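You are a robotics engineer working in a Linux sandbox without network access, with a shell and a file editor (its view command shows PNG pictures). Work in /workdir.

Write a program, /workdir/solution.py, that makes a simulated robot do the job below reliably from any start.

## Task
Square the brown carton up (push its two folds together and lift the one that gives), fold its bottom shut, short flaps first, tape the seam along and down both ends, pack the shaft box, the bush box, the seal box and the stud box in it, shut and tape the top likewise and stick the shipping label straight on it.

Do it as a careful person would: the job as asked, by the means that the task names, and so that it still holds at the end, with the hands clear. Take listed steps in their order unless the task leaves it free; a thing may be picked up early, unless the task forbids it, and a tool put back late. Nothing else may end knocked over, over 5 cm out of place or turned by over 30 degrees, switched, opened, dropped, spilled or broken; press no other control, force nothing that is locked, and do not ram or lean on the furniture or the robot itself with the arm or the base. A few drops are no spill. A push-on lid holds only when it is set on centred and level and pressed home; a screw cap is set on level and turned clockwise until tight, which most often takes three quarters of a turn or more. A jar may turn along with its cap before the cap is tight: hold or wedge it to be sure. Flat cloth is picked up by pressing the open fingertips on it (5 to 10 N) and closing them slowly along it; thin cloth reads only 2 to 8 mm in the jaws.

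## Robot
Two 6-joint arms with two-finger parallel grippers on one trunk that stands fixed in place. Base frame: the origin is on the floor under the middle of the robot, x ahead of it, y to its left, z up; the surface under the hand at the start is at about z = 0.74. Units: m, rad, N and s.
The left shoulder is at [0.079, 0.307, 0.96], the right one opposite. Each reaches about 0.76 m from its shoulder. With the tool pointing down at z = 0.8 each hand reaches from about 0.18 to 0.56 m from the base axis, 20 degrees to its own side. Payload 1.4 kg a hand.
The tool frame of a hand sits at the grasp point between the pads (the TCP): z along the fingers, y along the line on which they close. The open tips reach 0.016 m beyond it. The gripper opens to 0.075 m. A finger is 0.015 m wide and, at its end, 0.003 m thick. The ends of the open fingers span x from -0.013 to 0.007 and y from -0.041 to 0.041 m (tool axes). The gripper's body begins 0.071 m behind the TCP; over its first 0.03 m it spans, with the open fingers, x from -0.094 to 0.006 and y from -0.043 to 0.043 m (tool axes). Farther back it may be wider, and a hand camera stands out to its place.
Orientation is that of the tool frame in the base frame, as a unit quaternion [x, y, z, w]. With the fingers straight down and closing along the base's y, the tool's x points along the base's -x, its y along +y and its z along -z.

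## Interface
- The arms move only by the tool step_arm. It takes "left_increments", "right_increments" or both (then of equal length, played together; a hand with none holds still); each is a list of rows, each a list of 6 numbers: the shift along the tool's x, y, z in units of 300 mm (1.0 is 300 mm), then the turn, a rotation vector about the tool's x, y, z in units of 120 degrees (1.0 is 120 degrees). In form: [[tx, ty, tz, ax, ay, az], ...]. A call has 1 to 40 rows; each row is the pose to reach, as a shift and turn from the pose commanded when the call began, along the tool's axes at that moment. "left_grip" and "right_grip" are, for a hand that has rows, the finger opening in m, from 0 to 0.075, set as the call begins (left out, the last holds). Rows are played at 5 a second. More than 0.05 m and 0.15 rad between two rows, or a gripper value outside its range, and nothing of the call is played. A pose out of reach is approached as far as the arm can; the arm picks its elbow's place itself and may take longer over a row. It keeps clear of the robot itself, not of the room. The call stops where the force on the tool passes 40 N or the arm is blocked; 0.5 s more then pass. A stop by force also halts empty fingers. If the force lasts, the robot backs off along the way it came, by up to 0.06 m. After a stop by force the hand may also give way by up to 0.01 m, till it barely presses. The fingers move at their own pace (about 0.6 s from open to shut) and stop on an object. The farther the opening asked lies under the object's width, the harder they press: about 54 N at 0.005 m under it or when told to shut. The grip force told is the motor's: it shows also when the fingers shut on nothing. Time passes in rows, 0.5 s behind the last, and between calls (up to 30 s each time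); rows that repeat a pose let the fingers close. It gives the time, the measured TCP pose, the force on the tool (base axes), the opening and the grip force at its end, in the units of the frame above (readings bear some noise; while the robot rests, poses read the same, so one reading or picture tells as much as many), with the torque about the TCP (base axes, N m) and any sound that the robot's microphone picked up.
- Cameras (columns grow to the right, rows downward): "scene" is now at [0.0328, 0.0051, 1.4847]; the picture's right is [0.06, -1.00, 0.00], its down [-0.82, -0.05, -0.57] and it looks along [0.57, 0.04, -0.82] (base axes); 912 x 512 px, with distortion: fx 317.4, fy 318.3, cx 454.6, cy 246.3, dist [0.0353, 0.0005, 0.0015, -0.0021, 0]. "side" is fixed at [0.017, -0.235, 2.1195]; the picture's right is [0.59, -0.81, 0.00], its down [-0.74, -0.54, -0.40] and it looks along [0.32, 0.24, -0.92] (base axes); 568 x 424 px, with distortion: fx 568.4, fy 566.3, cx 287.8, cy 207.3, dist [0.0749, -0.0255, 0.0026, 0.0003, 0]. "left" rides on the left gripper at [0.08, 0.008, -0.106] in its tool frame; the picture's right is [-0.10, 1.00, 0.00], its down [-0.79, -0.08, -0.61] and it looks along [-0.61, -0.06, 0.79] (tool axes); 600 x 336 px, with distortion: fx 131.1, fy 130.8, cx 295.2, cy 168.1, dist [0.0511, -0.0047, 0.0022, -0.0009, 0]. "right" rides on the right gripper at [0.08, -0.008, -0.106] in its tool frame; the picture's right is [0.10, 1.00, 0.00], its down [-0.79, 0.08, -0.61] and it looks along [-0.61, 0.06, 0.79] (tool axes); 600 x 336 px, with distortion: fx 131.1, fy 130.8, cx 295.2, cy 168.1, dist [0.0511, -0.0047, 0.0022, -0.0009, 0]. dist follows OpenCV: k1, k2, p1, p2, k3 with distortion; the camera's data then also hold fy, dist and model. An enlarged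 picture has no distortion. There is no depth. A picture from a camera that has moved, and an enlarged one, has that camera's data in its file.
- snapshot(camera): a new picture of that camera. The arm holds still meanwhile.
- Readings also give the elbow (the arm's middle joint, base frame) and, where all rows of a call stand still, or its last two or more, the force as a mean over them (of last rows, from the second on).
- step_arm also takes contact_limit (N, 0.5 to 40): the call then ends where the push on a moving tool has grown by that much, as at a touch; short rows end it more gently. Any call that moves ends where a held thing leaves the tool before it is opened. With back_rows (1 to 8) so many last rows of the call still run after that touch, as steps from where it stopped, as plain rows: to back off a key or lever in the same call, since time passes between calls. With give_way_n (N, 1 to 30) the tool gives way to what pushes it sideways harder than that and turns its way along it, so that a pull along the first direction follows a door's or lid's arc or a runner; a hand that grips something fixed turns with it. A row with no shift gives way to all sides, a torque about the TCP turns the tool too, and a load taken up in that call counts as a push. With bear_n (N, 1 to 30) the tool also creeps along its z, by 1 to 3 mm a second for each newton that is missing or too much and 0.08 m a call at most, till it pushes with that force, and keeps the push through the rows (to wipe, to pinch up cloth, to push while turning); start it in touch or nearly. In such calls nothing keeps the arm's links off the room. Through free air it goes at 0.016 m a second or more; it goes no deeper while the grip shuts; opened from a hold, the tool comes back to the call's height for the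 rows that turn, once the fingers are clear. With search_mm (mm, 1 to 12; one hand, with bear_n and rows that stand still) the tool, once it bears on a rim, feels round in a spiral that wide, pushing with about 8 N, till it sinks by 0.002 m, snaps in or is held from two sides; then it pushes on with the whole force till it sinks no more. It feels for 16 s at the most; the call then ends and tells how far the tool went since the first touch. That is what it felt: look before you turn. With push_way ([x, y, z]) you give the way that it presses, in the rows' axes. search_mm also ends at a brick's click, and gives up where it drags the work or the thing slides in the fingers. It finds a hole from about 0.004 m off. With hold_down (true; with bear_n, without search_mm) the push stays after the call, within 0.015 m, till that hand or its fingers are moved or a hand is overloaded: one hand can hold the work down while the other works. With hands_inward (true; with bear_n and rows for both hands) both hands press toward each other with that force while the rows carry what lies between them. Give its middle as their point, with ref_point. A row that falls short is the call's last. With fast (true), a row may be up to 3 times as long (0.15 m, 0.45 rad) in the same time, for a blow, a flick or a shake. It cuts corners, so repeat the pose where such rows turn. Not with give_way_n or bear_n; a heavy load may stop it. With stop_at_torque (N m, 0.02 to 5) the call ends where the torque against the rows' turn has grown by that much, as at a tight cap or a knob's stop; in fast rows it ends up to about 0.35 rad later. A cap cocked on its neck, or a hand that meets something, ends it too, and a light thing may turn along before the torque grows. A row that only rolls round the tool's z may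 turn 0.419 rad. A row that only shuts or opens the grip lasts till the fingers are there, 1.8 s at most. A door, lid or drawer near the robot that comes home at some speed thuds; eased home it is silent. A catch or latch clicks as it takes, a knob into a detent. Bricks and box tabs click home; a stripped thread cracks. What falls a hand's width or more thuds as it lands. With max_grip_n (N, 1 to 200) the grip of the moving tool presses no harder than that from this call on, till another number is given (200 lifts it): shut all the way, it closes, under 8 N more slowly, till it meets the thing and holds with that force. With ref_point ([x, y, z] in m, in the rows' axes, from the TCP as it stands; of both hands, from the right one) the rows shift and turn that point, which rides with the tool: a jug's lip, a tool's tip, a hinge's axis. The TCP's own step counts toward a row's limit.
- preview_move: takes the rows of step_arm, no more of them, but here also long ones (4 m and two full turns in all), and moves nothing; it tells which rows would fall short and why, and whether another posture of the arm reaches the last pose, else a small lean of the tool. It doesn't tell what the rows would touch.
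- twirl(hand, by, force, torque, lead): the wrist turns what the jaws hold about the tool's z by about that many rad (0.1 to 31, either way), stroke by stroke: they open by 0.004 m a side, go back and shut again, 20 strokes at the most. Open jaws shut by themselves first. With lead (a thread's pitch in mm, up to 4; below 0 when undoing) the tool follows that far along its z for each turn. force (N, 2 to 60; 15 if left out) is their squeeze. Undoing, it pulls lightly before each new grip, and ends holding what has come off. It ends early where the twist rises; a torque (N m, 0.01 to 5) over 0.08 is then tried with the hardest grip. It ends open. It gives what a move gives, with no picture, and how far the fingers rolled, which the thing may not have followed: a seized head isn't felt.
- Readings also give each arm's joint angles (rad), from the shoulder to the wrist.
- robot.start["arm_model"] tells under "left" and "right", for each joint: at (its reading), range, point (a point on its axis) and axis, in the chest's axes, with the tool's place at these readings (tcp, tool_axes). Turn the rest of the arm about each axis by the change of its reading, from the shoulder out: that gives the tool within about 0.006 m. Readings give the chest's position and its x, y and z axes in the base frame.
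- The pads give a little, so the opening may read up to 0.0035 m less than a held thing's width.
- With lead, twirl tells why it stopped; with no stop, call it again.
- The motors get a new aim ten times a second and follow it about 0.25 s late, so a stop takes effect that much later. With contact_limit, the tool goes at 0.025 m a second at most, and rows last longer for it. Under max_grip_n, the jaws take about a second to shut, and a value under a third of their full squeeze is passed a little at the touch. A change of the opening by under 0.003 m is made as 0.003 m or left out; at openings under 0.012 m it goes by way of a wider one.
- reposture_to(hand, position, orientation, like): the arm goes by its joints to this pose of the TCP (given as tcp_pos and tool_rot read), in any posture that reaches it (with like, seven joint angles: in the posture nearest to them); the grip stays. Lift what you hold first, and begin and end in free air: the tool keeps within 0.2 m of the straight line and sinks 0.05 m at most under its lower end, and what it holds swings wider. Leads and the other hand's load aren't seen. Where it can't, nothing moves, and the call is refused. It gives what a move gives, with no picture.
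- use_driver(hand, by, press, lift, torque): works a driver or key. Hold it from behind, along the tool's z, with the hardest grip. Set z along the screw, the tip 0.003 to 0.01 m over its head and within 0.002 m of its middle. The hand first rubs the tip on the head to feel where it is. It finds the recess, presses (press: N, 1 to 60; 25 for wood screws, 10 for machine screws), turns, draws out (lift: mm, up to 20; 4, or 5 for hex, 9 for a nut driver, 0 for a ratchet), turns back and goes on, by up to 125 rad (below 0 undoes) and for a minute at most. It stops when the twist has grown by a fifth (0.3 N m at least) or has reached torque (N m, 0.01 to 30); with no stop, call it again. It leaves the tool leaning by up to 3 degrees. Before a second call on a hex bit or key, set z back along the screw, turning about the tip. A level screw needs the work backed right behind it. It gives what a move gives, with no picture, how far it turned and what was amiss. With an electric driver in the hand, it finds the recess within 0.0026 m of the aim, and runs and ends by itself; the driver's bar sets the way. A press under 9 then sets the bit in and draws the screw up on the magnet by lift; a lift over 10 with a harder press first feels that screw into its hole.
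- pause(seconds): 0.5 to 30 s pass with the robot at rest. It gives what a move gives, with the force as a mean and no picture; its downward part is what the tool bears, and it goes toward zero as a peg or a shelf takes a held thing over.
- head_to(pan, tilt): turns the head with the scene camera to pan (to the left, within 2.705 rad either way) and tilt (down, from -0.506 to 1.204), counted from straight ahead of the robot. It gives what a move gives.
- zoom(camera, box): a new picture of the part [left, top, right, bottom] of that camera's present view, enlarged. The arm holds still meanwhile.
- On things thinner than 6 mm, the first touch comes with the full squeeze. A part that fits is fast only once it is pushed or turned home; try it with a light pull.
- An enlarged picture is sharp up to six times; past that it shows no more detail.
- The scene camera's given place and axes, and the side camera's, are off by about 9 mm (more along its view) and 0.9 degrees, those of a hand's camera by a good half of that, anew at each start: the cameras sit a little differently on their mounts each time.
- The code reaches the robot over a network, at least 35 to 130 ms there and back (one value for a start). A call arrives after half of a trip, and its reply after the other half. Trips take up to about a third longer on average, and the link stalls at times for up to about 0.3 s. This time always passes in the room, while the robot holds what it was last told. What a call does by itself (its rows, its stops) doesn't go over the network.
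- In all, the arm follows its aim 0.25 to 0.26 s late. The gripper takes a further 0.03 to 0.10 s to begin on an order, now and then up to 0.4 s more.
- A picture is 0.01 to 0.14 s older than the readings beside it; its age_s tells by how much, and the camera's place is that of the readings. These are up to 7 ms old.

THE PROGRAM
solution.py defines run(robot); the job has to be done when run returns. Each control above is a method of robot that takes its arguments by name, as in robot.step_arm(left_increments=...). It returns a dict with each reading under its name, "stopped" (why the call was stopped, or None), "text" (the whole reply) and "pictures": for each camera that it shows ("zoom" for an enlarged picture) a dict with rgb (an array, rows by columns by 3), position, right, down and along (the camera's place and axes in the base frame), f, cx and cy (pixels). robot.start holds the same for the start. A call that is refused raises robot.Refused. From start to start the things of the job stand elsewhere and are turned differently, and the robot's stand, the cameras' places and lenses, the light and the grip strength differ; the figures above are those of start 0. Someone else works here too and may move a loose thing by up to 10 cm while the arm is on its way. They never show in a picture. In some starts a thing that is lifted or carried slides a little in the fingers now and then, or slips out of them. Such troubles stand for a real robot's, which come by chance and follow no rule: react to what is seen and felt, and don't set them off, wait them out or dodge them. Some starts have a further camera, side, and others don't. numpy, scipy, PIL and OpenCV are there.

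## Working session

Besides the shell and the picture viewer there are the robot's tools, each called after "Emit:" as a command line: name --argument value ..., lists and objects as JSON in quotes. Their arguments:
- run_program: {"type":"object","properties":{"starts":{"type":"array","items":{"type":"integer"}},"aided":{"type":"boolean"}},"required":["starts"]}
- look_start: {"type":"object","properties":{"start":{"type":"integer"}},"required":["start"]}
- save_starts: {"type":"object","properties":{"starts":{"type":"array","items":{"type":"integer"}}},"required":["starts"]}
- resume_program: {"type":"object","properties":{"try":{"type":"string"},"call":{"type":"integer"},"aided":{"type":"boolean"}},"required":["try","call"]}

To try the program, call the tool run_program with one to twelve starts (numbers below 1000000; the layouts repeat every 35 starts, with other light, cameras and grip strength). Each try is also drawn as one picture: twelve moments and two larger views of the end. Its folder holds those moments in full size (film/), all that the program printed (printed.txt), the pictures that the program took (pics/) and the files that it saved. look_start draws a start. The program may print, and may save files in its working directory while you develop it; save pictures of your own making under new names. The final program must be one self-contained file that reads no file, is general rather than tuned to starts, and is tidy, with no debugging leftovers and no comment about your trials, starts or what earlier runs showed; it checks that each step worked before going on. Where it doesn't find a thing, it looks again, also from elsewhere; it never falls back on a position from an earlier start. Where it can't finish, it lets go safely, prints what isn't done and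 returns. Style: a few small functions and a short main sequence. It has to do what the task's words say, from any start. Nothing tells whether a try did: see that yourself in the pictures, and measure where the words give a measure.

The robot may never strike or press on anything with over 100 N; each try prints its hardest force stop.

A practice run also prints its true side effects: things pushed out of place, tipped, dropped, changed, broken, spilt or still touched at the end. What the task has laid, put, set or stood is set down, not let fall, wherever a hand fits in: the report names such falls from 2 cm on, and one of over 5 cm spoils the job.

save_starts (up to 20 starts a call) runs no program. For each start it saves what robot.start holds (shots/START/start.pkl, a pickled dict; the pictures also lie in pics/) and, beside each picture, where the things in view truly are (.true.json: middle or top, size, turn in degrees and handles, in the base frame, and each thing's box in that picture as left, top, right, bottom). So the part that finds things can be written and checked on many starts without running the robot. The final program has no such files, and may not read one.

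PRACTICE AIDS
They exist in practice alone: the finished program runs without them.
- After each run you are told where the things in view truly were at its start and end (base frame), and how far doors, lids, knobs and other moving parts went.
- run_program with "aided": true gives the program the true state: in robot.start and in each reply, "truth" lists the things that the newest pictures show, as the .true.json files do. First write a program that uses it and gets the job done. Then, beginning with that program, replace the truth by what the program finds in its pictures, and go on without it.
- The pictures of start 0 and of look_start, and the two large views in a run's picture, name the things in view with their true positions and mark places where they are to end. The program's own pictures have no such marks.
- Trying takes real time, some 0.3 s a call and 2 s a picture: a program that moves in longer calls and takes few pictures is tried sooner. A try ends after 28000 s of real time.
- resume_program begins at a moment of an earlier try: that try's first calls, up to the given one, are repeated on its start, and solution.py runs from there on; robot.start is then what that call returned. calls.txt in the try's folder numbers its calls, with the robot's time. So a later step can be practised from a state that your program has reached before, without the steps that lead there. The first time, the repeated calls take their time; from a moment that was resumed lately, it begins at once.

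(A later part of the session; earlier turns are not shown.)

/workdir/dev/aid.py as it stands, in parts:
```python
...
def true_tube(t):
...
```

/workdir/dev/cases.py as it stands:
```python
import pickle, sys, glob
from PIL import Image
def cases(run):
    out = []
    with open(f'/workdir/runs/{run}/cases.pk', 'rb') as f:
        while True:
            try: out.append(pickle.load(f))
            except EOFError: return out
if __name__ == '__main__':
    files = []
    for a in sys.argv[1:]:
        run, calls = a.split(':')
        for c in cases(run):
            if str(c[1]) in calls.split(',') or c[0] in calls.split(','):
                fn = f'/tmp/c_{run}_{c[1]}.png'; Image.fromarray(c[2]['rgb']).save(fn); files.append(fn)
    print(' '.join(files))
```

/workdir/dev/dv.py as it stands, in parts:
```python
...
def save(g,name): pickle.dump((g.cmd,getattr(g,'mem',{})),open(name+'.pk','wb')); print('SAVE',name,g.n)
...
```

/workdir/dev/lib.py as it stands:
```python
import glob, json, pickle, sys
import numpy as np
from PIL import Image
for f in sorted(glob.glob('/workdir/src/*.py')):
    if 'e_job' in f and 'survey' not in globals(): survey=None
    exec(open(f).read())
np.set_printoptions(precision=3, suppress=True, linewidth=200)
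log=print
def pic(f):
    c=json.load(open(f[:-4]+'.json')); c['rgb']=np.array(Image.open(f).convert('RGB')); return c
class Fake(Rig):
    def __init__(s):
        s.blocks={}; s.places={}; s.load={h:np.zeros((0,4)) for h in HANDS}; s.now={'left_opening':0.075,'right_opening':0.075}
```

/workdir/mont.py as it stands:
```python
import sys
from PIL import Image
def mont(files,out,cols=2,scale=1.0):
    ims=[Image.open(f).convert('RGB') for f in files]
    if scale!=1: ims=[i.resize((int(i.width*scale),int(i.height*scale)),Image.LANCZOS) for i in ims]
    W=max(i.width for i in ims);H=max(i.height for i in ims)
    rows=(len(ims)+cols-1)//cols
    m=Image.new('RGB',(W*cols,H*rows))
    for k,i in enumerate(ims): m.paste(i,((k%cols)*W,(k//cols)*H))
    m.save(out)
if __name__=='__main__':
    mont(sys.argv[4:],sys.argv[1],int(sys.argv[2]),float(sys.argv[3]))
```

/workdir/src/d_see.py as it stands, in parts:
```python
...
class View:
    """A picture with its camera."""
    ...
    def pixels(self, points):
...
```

View /workdir/v/a.png

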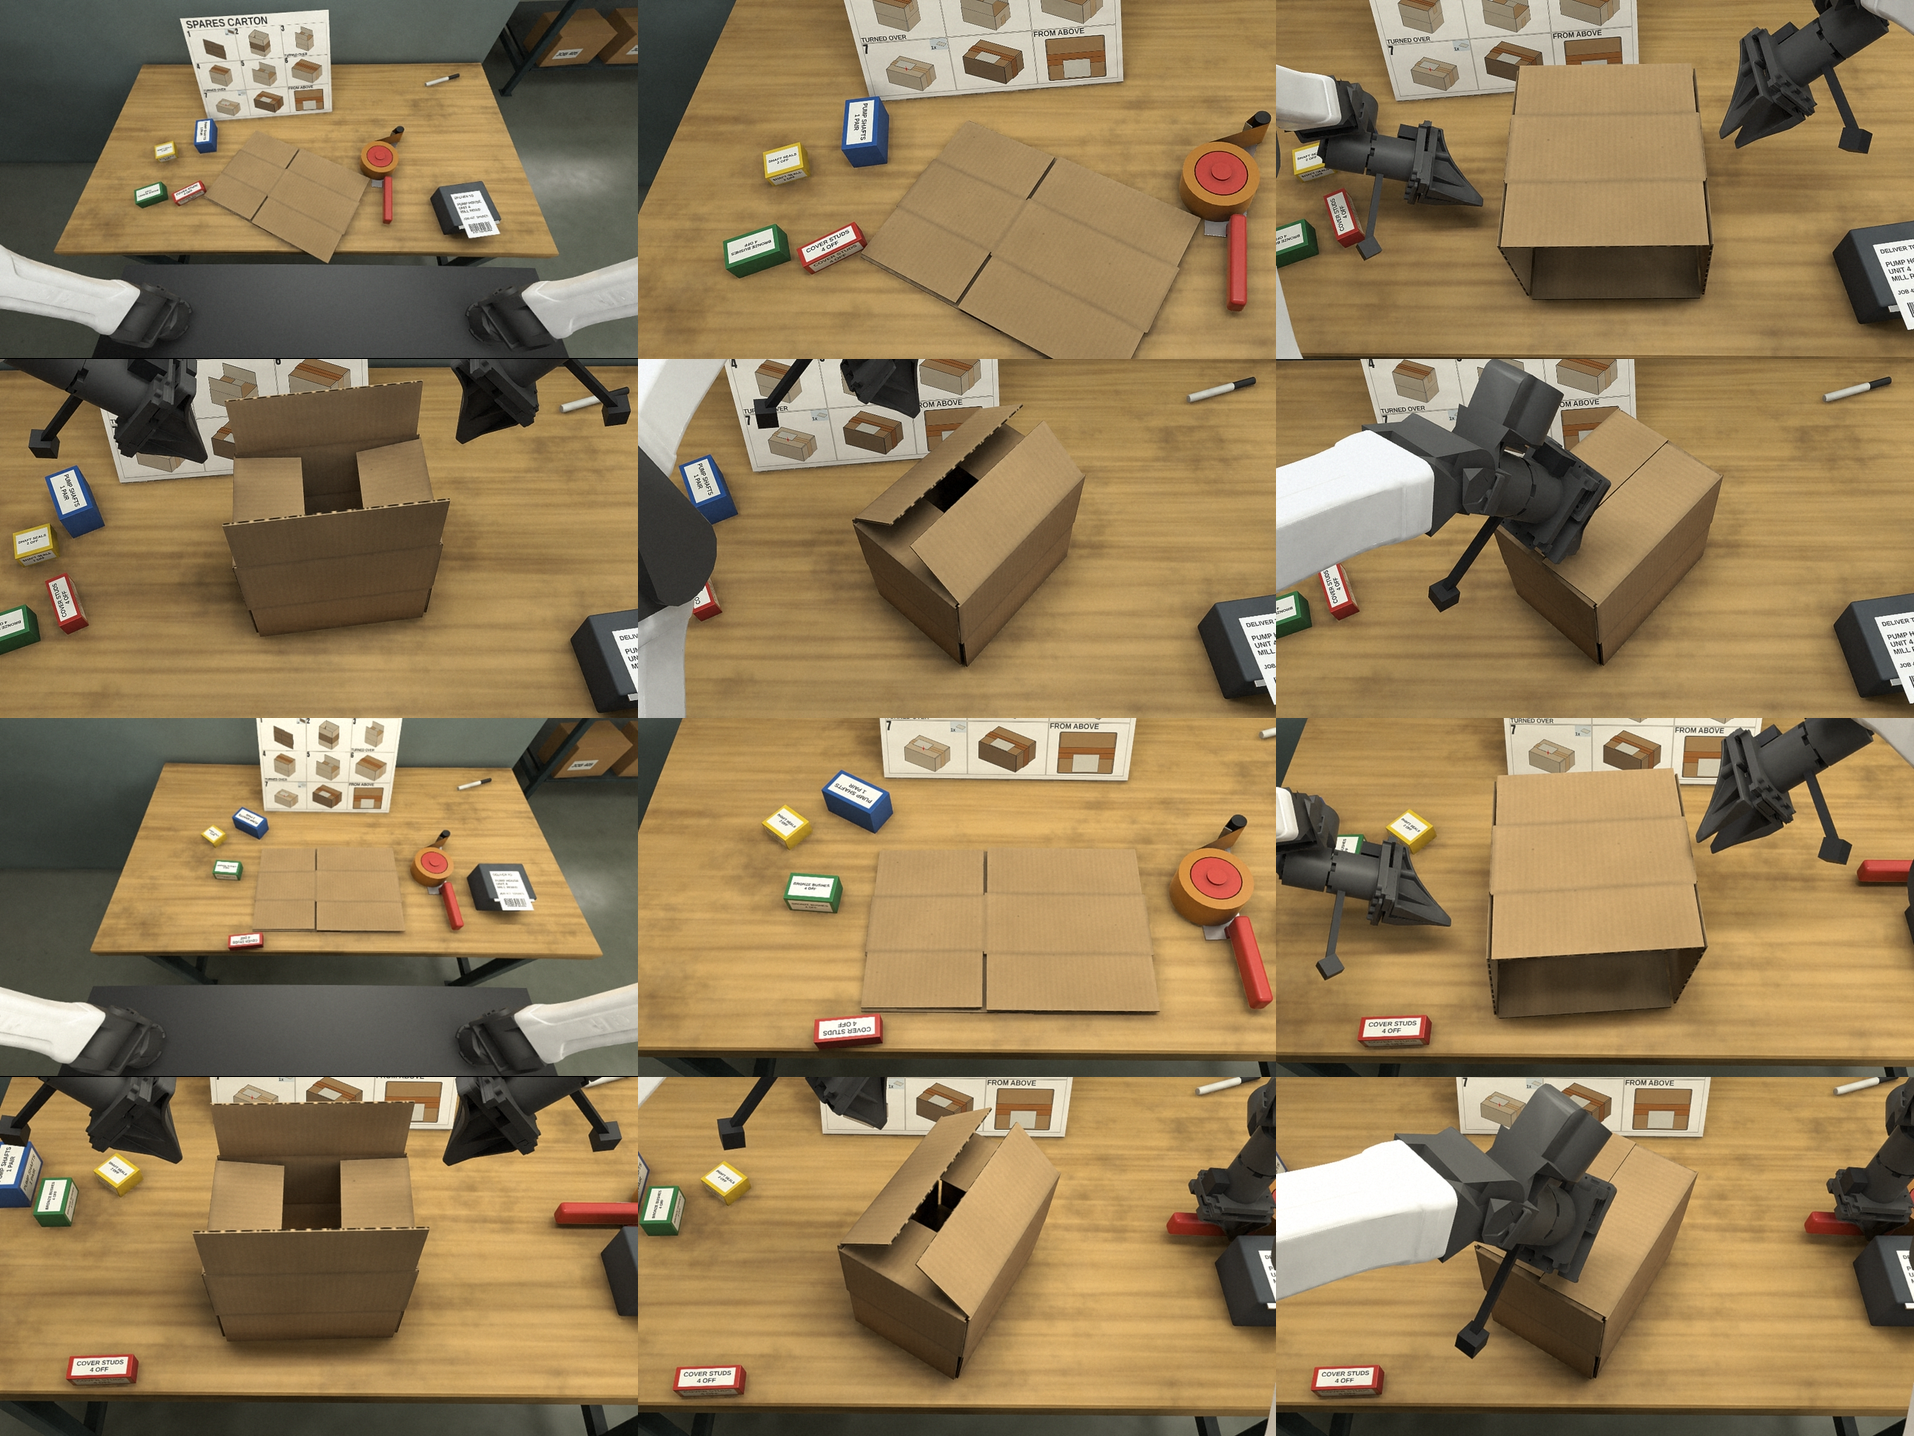

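```bash
cd /workdir && cat > /tmp/c1.py <<'EOF'
import sys; sys.path.insert(0,'dev')
exec(open('dev/lib.py').read())
from cases import cases
out=[]
for run,names in (('078_start14',['flat','bottom open','bottom ajar']),('078_start7',['lying','bottom open','bottom shut']),('078_start26',['flat','bottom open','taped'])):
    cs=cases(run)
    for n in names:
        c=[c for c in cs if c[0]==n][0]
        L=np.log(cv2.GaussianBlur(c[2]['rgb'].astype(np.float32),(0,0),1.5)+2)
        a,b=L[...,0]-L[...,1],L[...,1]-L[...,2]
        f=a-0.25*b
        m=np.median(f)
        g=np.clip(128+(f-m)*900,0,255).astype(np.uint8)
        fn=f'/tmp/p{len(out)}.png'; Image.fromarray(g).convert('RGB').save(fn); out.append(fn)
        print(run,n,np.median(a),np.median(b), a[230:280,430:480].mean(), b[230:280,430:480].mean())
EOF
python3 /tmp/c1.py; python3 mont.py v/a.png 3 0.6 /tmp/p{0,1,2,3,4,5,6,7,8}.png
```

```text
078_start14 flat 0.19739962 0.44402122 0.1824232 0.3615222
078_start14 bottom open 0.20116854 0.41904438 0.22325015 0.3764059
078_start14 bottom ajar 0.19854116 0.44467258 0.18310726 0.35622734
078_start7 lying 0.21461391 0.47089624 0.2009958 0.38410524
078_start7 bottom open 0.22236156 0.47066307 0.22885232 0.41168016
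078_start7 bottom shut 0.21508121 0.46892023 0.1494621 0.30215326
078_start26 flat 0.2241602 0.5240648 0.2061104 0.42189527
078_start26 bottom open 0.22957325 0.49909234 0.25146148 0.44716308
078_start26 taped 0.22467852 0.51612926 0.25593385 0.5322078
```

View /workdir/v/a.png

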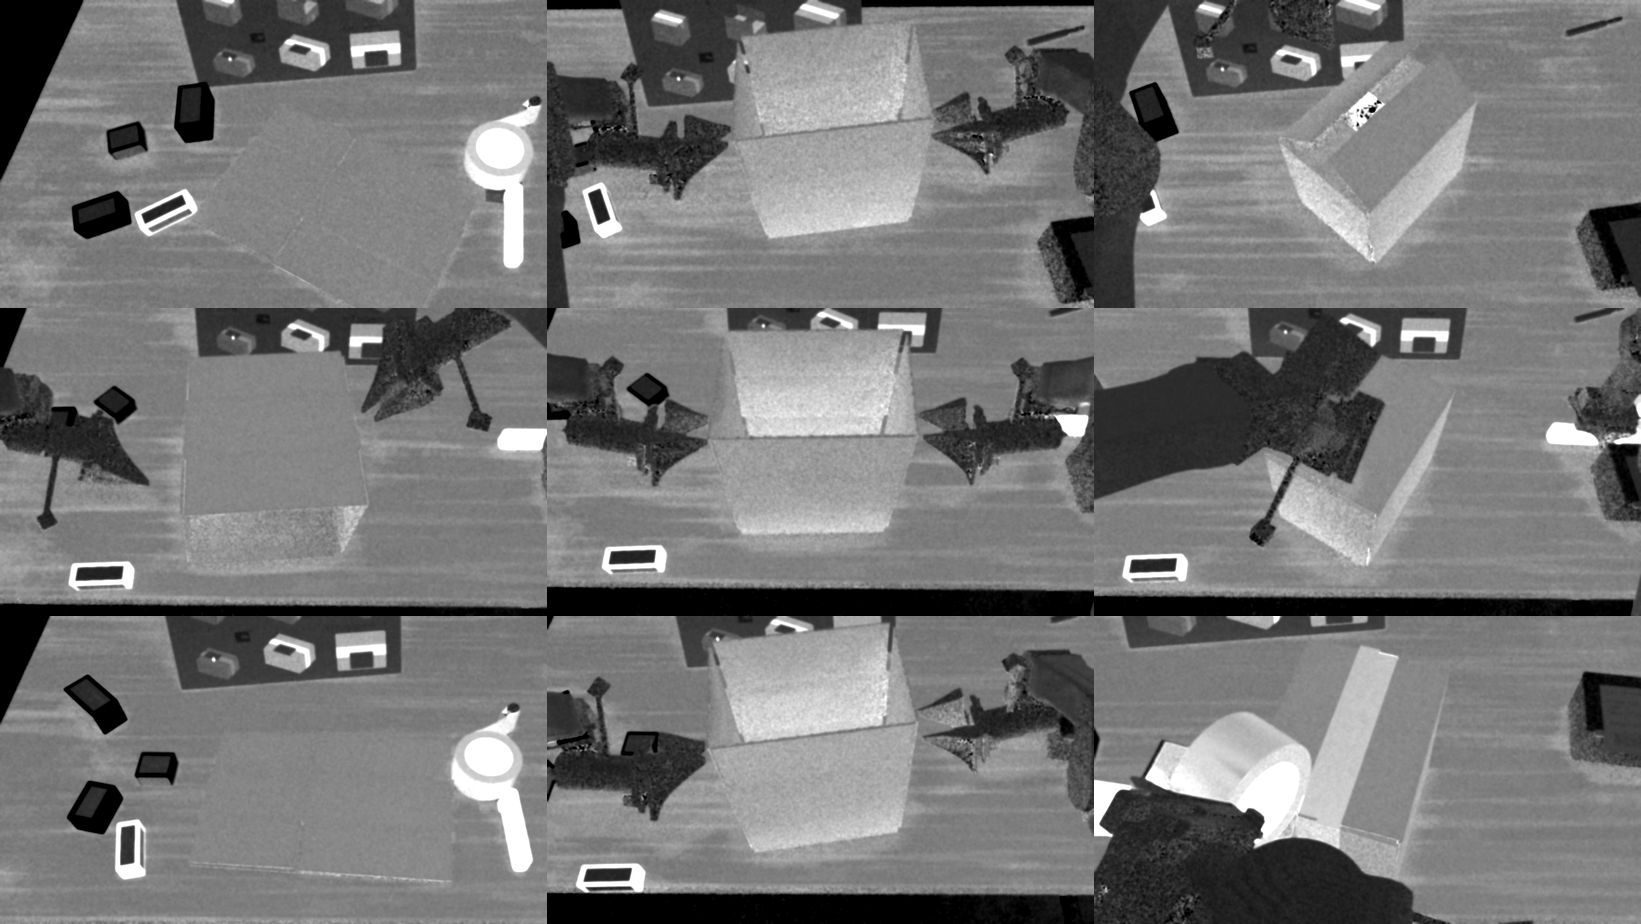

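```bash
cd /workdir && sed -i 's/f=a-0.25\*b/f=1.5*a-b/; s/(f-m)\*900/(f-m)*800/' /tmp/c1.py && python3 /tmp/c1.py >/dev/null; python3 mont.py v/a.png 3 0.6 /tmp/p{0,1,2,3,4,5,6,7,8}.png; cat /tmp/all.txt
```

```text
(no output)
```

View /workdir/v/a.png

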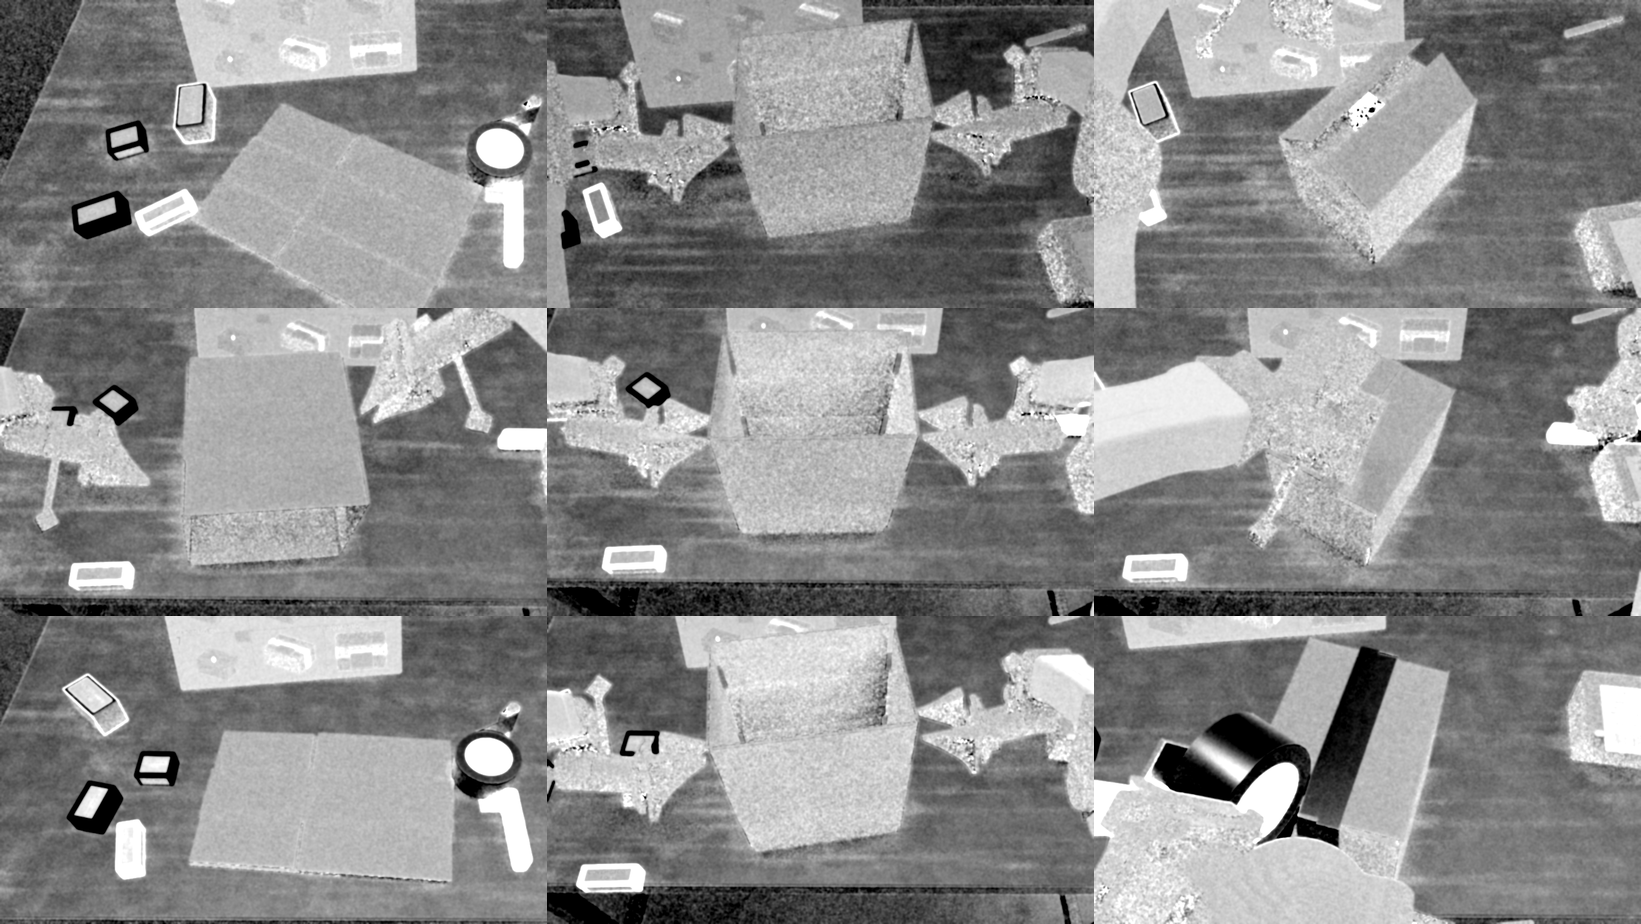

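```bash
cd /workdir && python3 - <<'EOF'
import sys; sys.path.insert(0,'dev')
from cases import *
import numpy as np
out=[]
for run in ('078_start14','078_start7'):
    cs=[c for c in cases(run) if c[0]=='roller']
    for k in (0,1,2,3,6):
        fn=f'/tmp/p{len(out)}.png'; Image.fromarray(cs[k][2]['rgb'][:,150:760]).save(fn); out.append(fn)
for run,n in (('078_start14','plate0'),('078_start14','plate1'),('078_start7','plate0'),('078_start24','plate0'),('078_start24','plate1')):
    c=[c for c in cases(run) if c[0]==n][0]
    fn=f'/tmp/p{len(out)}.png'; Image.fromarray((255*(c[2]['rgb'][:,150:760]/255)**0.6).astype(np.uint8)).save(fn); out.append(fn)
import subprocess; subprocess.run(['python3','mont.py','v/a.png','5','0.62']+out)
EOF
```

```text
(no output)
```

View /workdir/v/a.png

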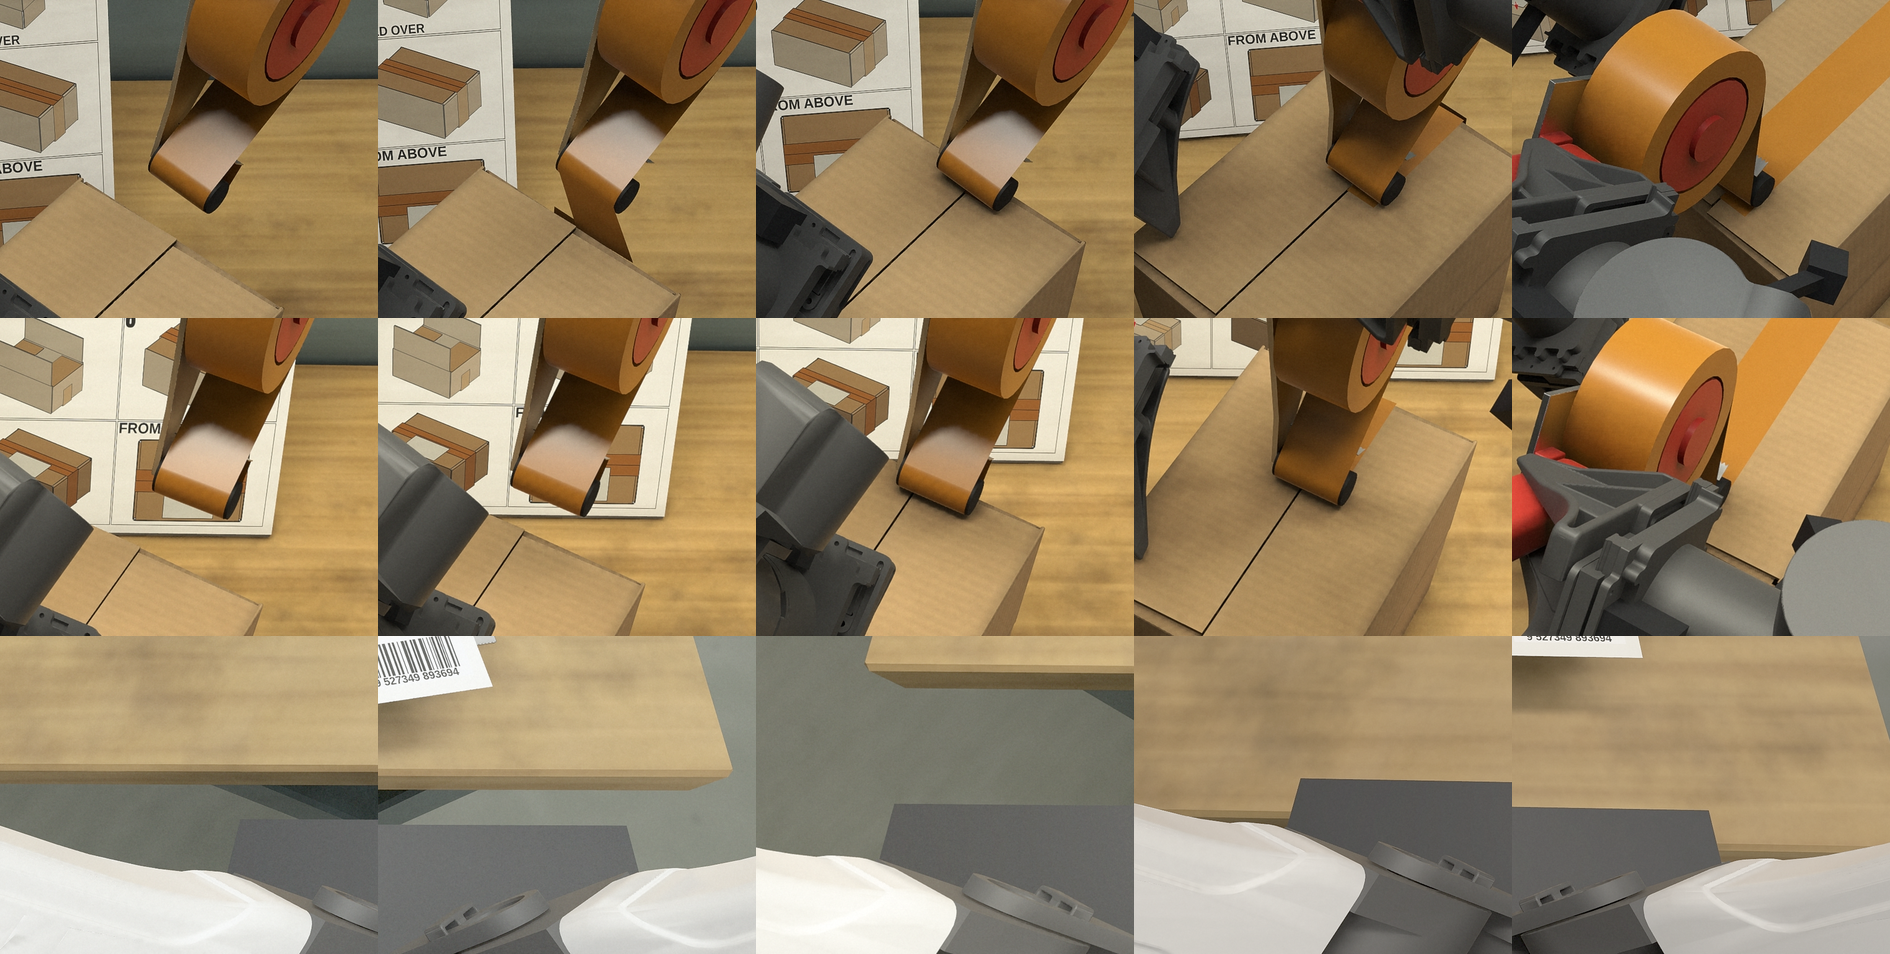

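```bash
cd /workdir && cat /tmp/all.txt; cat > /tmp/c2.py <<'EOF'
import sys; sys.path.insert(0,'dev')
exec(open('dev/lib.py').read())
exec('def true_tube' + open('/workdir/dev/aid.py').read().split('def true_tube')[1].split('def need')[0])
from cases import cases
import os
rows=[]
for d in sorted(glob.glob('runs/07[68]_*/cases.pk')):
    run=d.split('/')[1]; c=[c for c in cases(run) if c[0]=='head 0 1.05'][0]; v=View(c[2]); t=c[3]
    L=np.log(cv2.GaussianBlur(c[2]['rgb'].astype(np.float32),(0,0),1.0)+2); F=np.dstack([L.mean(2),L[...,0]-L[...,1],L[...,1]-L[...,2]])
    def at(P):
        uv=np.clip(v.pixels(P).round().astype(int),0,[911,511]); return np.median(F[uv[:,1],uv[:,0]],0)
    g=np.random.default_rng(0)
    wood=at(np.c_[g.uniform(.38,.65,400),g.uniform(-.6,.6,400),np.full(400,.74)])
    f=true_tube(t); card=at(f['c']+g.uniform(-.08,.08,(200,3))*[1,1,0])
    lab=np.array(t['shipping label']['centre'])+g.uniform(-.025,.025,(200,3))*[1,1,0]; uv=v.pixels(lab).round().astype(int); x=F[uv[:,1],uv[:,0]]; white=np.median(x[x[:,0]>np.percentile(x[:,0],60)],0)
    plate=at(np.c_[g.uniform(.05,.14,400),g.uniform(-.15,.15,400),np.full(400,.89)])
    rows.append(np.r_[wood,card-wood,white-wood,plate-wood]); print(run[:3],run[9:].ljust(2),rows[-1].round(2))
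print(np.std(rows,0))
t=cases('078_start14')[30][3]
for k,x in t.items():
    if any(w in k for w in ('wall','left bottom','front bottom','front top','gun','label')): print(k,{a:b for a,b in x.items() if a not in ('name','box')})
EOF
python3 /tmp/c2.py | cut -c1-330
```

```text
076 0  [ 4.91  0.19  0.44 -0.   -0.01 -0.09  0.62 -0.19 -0.43 -0.44 -0.21 -0.43]
076 1  [ 4.92  0.07  0.37  0.04 -0.01 -0.07  0.61 -0.11 -0.37 -0.46 -0.23 -0.42]
076 10 [ 4.77  0.21  0.51  0.01 -0.   -0.07  0.74 -0.21 -0.42 -0.47 -0.22 -0.42]
076 13 [ 4.84  0.21  0.43  0.01 -0.01 -0.04  0.62 -0.21 -0.42 -0.48 -0.2  -0.38]
076 14 [ 4.9   0.2   0.46 -0.02 -0.02 -0.09  0.59 -0.21 -0.45 -0.43 -0.22 -0.44]
076 19 [ 4.89  0.17  0.44  0.02 -0.01 -0.09  0.64 -0.18 -0.44 -0.37 -0.22 -0.43]
076 2  [ 4.74  0.21  0.49  0.01 -0.01 -0.08  0.72 -0.2  -0.42 -0.49 -0.22 -0.43]
076 23 [ 4.79  0.22  0.47  0.   -0.01 -0.06  0.69 -0.21 -0.4  -0.43 -0.22 -0.41]
076 25 [ 4.78  0.26  0.52  0.   -0.01 -0.1   0.7  -0.21 -0.46 -0.39 -0.21 -0.44]
076 26 [ 4.88  0.22  0.49  0.01 -0.01 -0.07  0.59 -0.19 -0.46 -0.44 -0.21 -0.41]
076 3  [ 4.71  0.22  0.43  0.03 -0.01 -0.08  0.75 -0.2  -0.4  -0.41 -0.22 -0.42]
076 5  [ 4.93  0.18  0.49  0.   -0.01 -0.09  0.61 -0.18 -0.49 -0.44 -0.22 -0.43]
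078 1  [ 4.92  0.07  0.37  0.04 -0.01 -0.07  0.61 -0.11 -0.37 -0.46 -0.23 -0.42]
078 10 [ 4.77  0.21  0.51  0.01 -0.01 -0.07  0.74 -0.21 -0.42 -0.47 -0.22 -0.42]
078 12 [ 4.79  0.25  0.49 -0.02 -0.01 -0.1   0.68 -0.21 -0.44 -0.38 -0.22 -0.44]
078 14 [ 4.9   0.2   0.46 -0.01 -0.02 -0.1   0.59 -0.21 -0.45 -0.43 -0.22 -0.44]
078 19 [ 4.89  0.17  0.44  0.02 -0.01 -0.09  0.64 -0.18 -0.44 -0.37 -0.22 -0.43]
078 21 [ 4.95  0.2   0.41  0.01 -0.01 -0.05  0.55 -0.19 -0.4  -0.45 -0.21 -0.37]
078 24 [ 4.79  0.24  0.49 -0.01 -0.01 -0.11  0.72 -0.23 -0.46 -0.39 -0.22 -0.45]
078 26 [ 4.88  0.22  0.5   0.01 -0.01 -0.07  0.59 -0.19 -0.47 -0.44 -0.21 -0.41]
078 34 [ 4.75  0.21  0.42  0.01 -0.   -0.01  0.73 -0.21 -0.36 -0.41 -0.22 -0.36]
078 4  [ 4.82  0.22  0.45  0.03 -0.01 -0.09  0.71 -0.22 -0.45 -0.39 -0.22 -0.43]
078 7  [ 4.97  0.21  0.48  0.02 -0.01 -0.09  0.56 -0.21 -0.47 -0.42 -0.21 -0.42]
078 8  [ 4.71  0.27  0.51  0.01 -0.   -0.11  0.74 -0.21 -0.43 -0.34 -0.21 -0.45]
[0.078 0.046 0.041 0.015 0.004 0.022 0.063 0.027 0.033 0.038 0.006 0.022]
shipping label {'centre': [0.299, -0.366, 0.815], 'size': [0.076, 0.114, 0.0], 'yaw': -81.0, 'tilt': 0, 'foot_top_z': [0.814, 0.816]}
left bottom flap {'centre': [0.463, 0.153, 0.966], 'handles': [[0.49, 0.155, 1.001]], 'moves': 'turns', 'axis': [1.0, 0.07, 0.0], 'pivot': [0.463, 0.153, 0.923], 'now': 0.1, 'shut_open': [90.0, 0.0]}
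front bottom flap {'centre': [0.343, 0.018, 0.743], 'handles': [[0.308, 0.057, 0.743]], 'moves': 'turns', 'axis': [-0.01, 1.0, 0.0], 'pivot': [0.386, 0.019, 0.742], 'now': 1.0, 'shut_open': [90.0, 0.0]}
red tape gun {'centre': [0.386, -0.53, 0.769], 'size': [0.307, 0.125, 0.058], 'yaw': -179.0, 'tilt': 0, 'foot_top_z': [0.74, 0.798], 'handles': [[0.479, -0.512, 0.769]]}
front top flap {'centre': [0.393, 0.026, 0.783], 'handles': [[0.393, 0.026, 0.748]], 'moves': 'turns', 'axis': [0.14, -0.99, 0.0], 'pivot': [0.393, 0.026, 0.826], 'now': 0.2, 'shut_open': [90.0, 0.0]}
label feeder {'centre': [0.325, -0.362, 0.777], 'size': [0.12, 0.118, 0.075], 'yaw': -81.0, 'tilt': 0, 'foot_top_z': [0.74, 0.815]}
right wall {'centre': [0.496, -0.088, 0.876], 'moves': 'turns', 'axis': [0.0, 0.0, 1.0], 'pivot': [0.411, -0.093, 0.876], 'now': 86.3, 'shut_open': [90.0, 0.0]}
left wall {'centre': [0.463, 0.153, 0.876], 'moves': 'turns', 'axis': [0.0, 0.0, 1.0], 'pivot': [0.548, 0.158, 0.876], 'now': 86.3, 'shut_open': [90.0, 0.0]}
back wall {'centre': [0.566, 0.039, 0.876], 'moves': 'turns', 'axis': [0.0, 0.0, 1.0], 'pivot': [0.581, -0.08, 0.876], 'now': 93.7, 'shut_open': [90.0, 0.0]}
```

```bash
cd /workdir && cat /tmp/all.txt; cat > /tmp/c3.py <<'EOF'
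import sys; sys.path.insert(0,'dev')
exec(open('dev/lib.py').read())
from cases import cases
cs=cases('078_start14')
for n in ('head 0 1.2','plate0','head 0 1.05','gun'):
    c=[c for c in cs if c[0]==n][0]; print(n,{k:v for k,v in c[2].items() if k!='rgb'})
# colours of things
acc={}
for run in ('078_start14','078_start1','078_start8','078_start26'):
    cs=cases(run); c=[c for c in cs if c[0]=='head 0 1.05'][0]
    def tones(p): L=np.log(cv2.GaussianBlur(p['rgb'].astype(np.float32),(0,0),1.0)+2); return np.dstack([L.mean(2),L[...,0]-L[...,1],L[...,1]-L[...,2]])
    uv=View(c[2]).pixels(np.c_[np.random.uniform(.05,.14,400),np.random.uniform(-.15,.15,400),np.full(400,.89)]).astype(int); grey=np.median(tones(c[2])[uv[:,1],uv[:,0]],0)
    for n in (*BOXES,'gun','taped','roller'):
        c=[c for c in cs if c[0]==n][0]; F=(tones(c[2])-grey)[100:420,300:620].reshape(-1,3)
        F=F[np.hypot(F[:,1]-.215,F[:,2]-.42)>.16]
        _,lab,cen=cv2.kmeans(np.float32(F*[.3,1,1]),4,None,(3,30,.001),3,cv2.KMEANS_PP_CENTERS)
        acc.setdefault(n,[]).append(' '.join(f'{(k/[.3,1,1]).round(2).tolist()}{(lab==i).mean()*100:.0f}' for i,k in sorted(enumerate(cen),key=lambda p:p[1][1]+p[1][2])).replace(' ',''))
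for n,v in acc.items(): print(n); print('\n'.join(v[:3]))
EOF
python3 /tmp/c3.py | cut -c1-330
```

```text
head 0 1.2 {'position': array([0.015, 0.   , 1.468]), 'right': array([ 0., -1.,  0.]), 'down': array([-0.932, -0.   , -0.363]), 'along': array([ 0.363,  0.   , -0.932]), 'f': 402.6, 'cx': 454.6, 'cy': 246.3, 'fy': 403.9, 'dist': array([ 0.035,  0.001,  0.002, -0.002,  0.   ]), 'model': 'radial', 'age_s': 0.013}
plate0 {'position': array([0.015, 0.   , 1.468]), 'right': array([ 0., -1.,  0.]), 'down': array([-0.932, -0.   , -0.363]), 'along': array([ 0.363,  0.   , -0.932]), 'f': 2074.0, 'cx': 1885.3, 'cy': -6.0, 'age_s': 0.043}
head 0 1.05 {'position': array([0.027, 0.   , 1.478]), 'right': array([ 0., -1.,  0.]), 'down': array([-0.869, -0.   , -0.495]), 'along': array([ 0.495,  0.   , -0.869]), 'f': 402.6, 'cx': 454.6, 'cy': 246.3, 'fy': 403.9, 'dist': array([ 0.035,  0.001,  0.002, -0.002,  0.   ]), 'model': 'radial', 'age_s': 0.04}
gun {'position': array([0.027, 0.   , 1.478]), 'right': array([ 0., -1.,  0.]), 'down': array([-0.869, -0.   , -0.495]), 'along': array([ 0.495,  0.   , -0.869]), 'f': 1196.0, 'cx': 227.0, 'cy': 274.2, 'age_s': 0.035}
shaft box
[-0.04,-0.59,-0.54]14[-0.36,-0.27,-0.38]34[0.71,0.03,0.04]47[-0.08,0.24,1.12]5
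[0.13,-0.45,-0.49]20[-0.33,-0.3,-0.38]30[0.83,0.06,0.05]45[-0.49,-0.42,0.54]5
[-0.14,-0.63,-0.57]16[-0.27,-0.3,-0.4]31[0.86,0.01,0.04]33[-0.07,0.13,0.13]20
bush box
[-0.12,-0.63,0.48]21[0.87,0.0,0.04]39[-0.68,-0.39,0.51]35[-0.02,-0.16,0.42]5
[0.0,-0.56,0.47]9[0.83,0.05,0.07]60[-0.55,-0.3,0.56]10[0.32,0.09,0.18]20
[-0.19,-0.67,0.5]17[-0.43,-0.44,0.48]33[0.86,-0.0,0.06]41[-0.75,-0.13,0.61]9
seal box
[0.89,0.02,0.04]36[0.33,0.09,0.15]18[0.08,0.21,0.8]12[0.13,0.2,1.25]34
[0.96,0.06,0.05]41[0.28,0.22,0.78]10[-0.17,0.99,0.22]12[0.06,0.24,1.25]37
[0.9,0.01,0.06]39[-0.17,0.11,0.18]7[0.15,0.2,0.87]16[-0.15,0.21,1.31]38
stud box
[-0.51,-0.43,0.49]25[0.66,0.06,0.08]48[-0.19,0.59,0.34]9[-0.19,1.03,0.23]18
[0.89,0.09,0.05]40[0.16,0.55,0.28]8[0.09,0.99,0.17]21[-0.58,1.03,0.24]31
[0.79,0.03,0.05]38[-0.1,0.58,0.33]7[-0.26,1.08,0.21]25[-1.02,1.15,0.35]29
gun
[-0.09,0.13,0.09]7[0.05,0.92,0.14]39[0.12,0.39,0.69]35[-0.62,0.5,0.84]18
[-0.55,0.09,0.08]14[0.19,0.4,0.66]30[0.05,0.92,0.17]40[-0.51,0.51,0.95]15
[-0.38,0.11,0.09]8[-0.03,0.93,0.16]39[-0.0,0.41,0.68]37[-0.6,0.5,0.99]16
taped
[0.66,0.06,0.08]24[-0.21,0.4,0.62]14[0.23,0.4,0.85]62[-0.83,0.87,0.46]1
[0.5,0.02,0.04]49[0.34,0.41,0.84]38[-0.23,0.44,0.83]7[-0.47,0.97,0.31]6
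[0.29,0.01,0.02]11[0.22,0.4,0.79]57[-0.9,1.27,0.31]14[-0.7,0.48,1.12]18
roller
[-0.57,0.02,0.1]11[0.58,0.13,0.13]40[-0.58,0.47,0.84]35[-1.47,0.55,1.31]13
[0.5,0.1,0.12]54[-0.27,0.4,0.69]15[-0.71,0.47,1.02]17[-1.22,0.51,1.4]13
[0.49,0.11,0.11]47[-0.49,0.4,0.76]16[-0.95,0.51,1.09]22[-1.51,0.58,1.46]14
```

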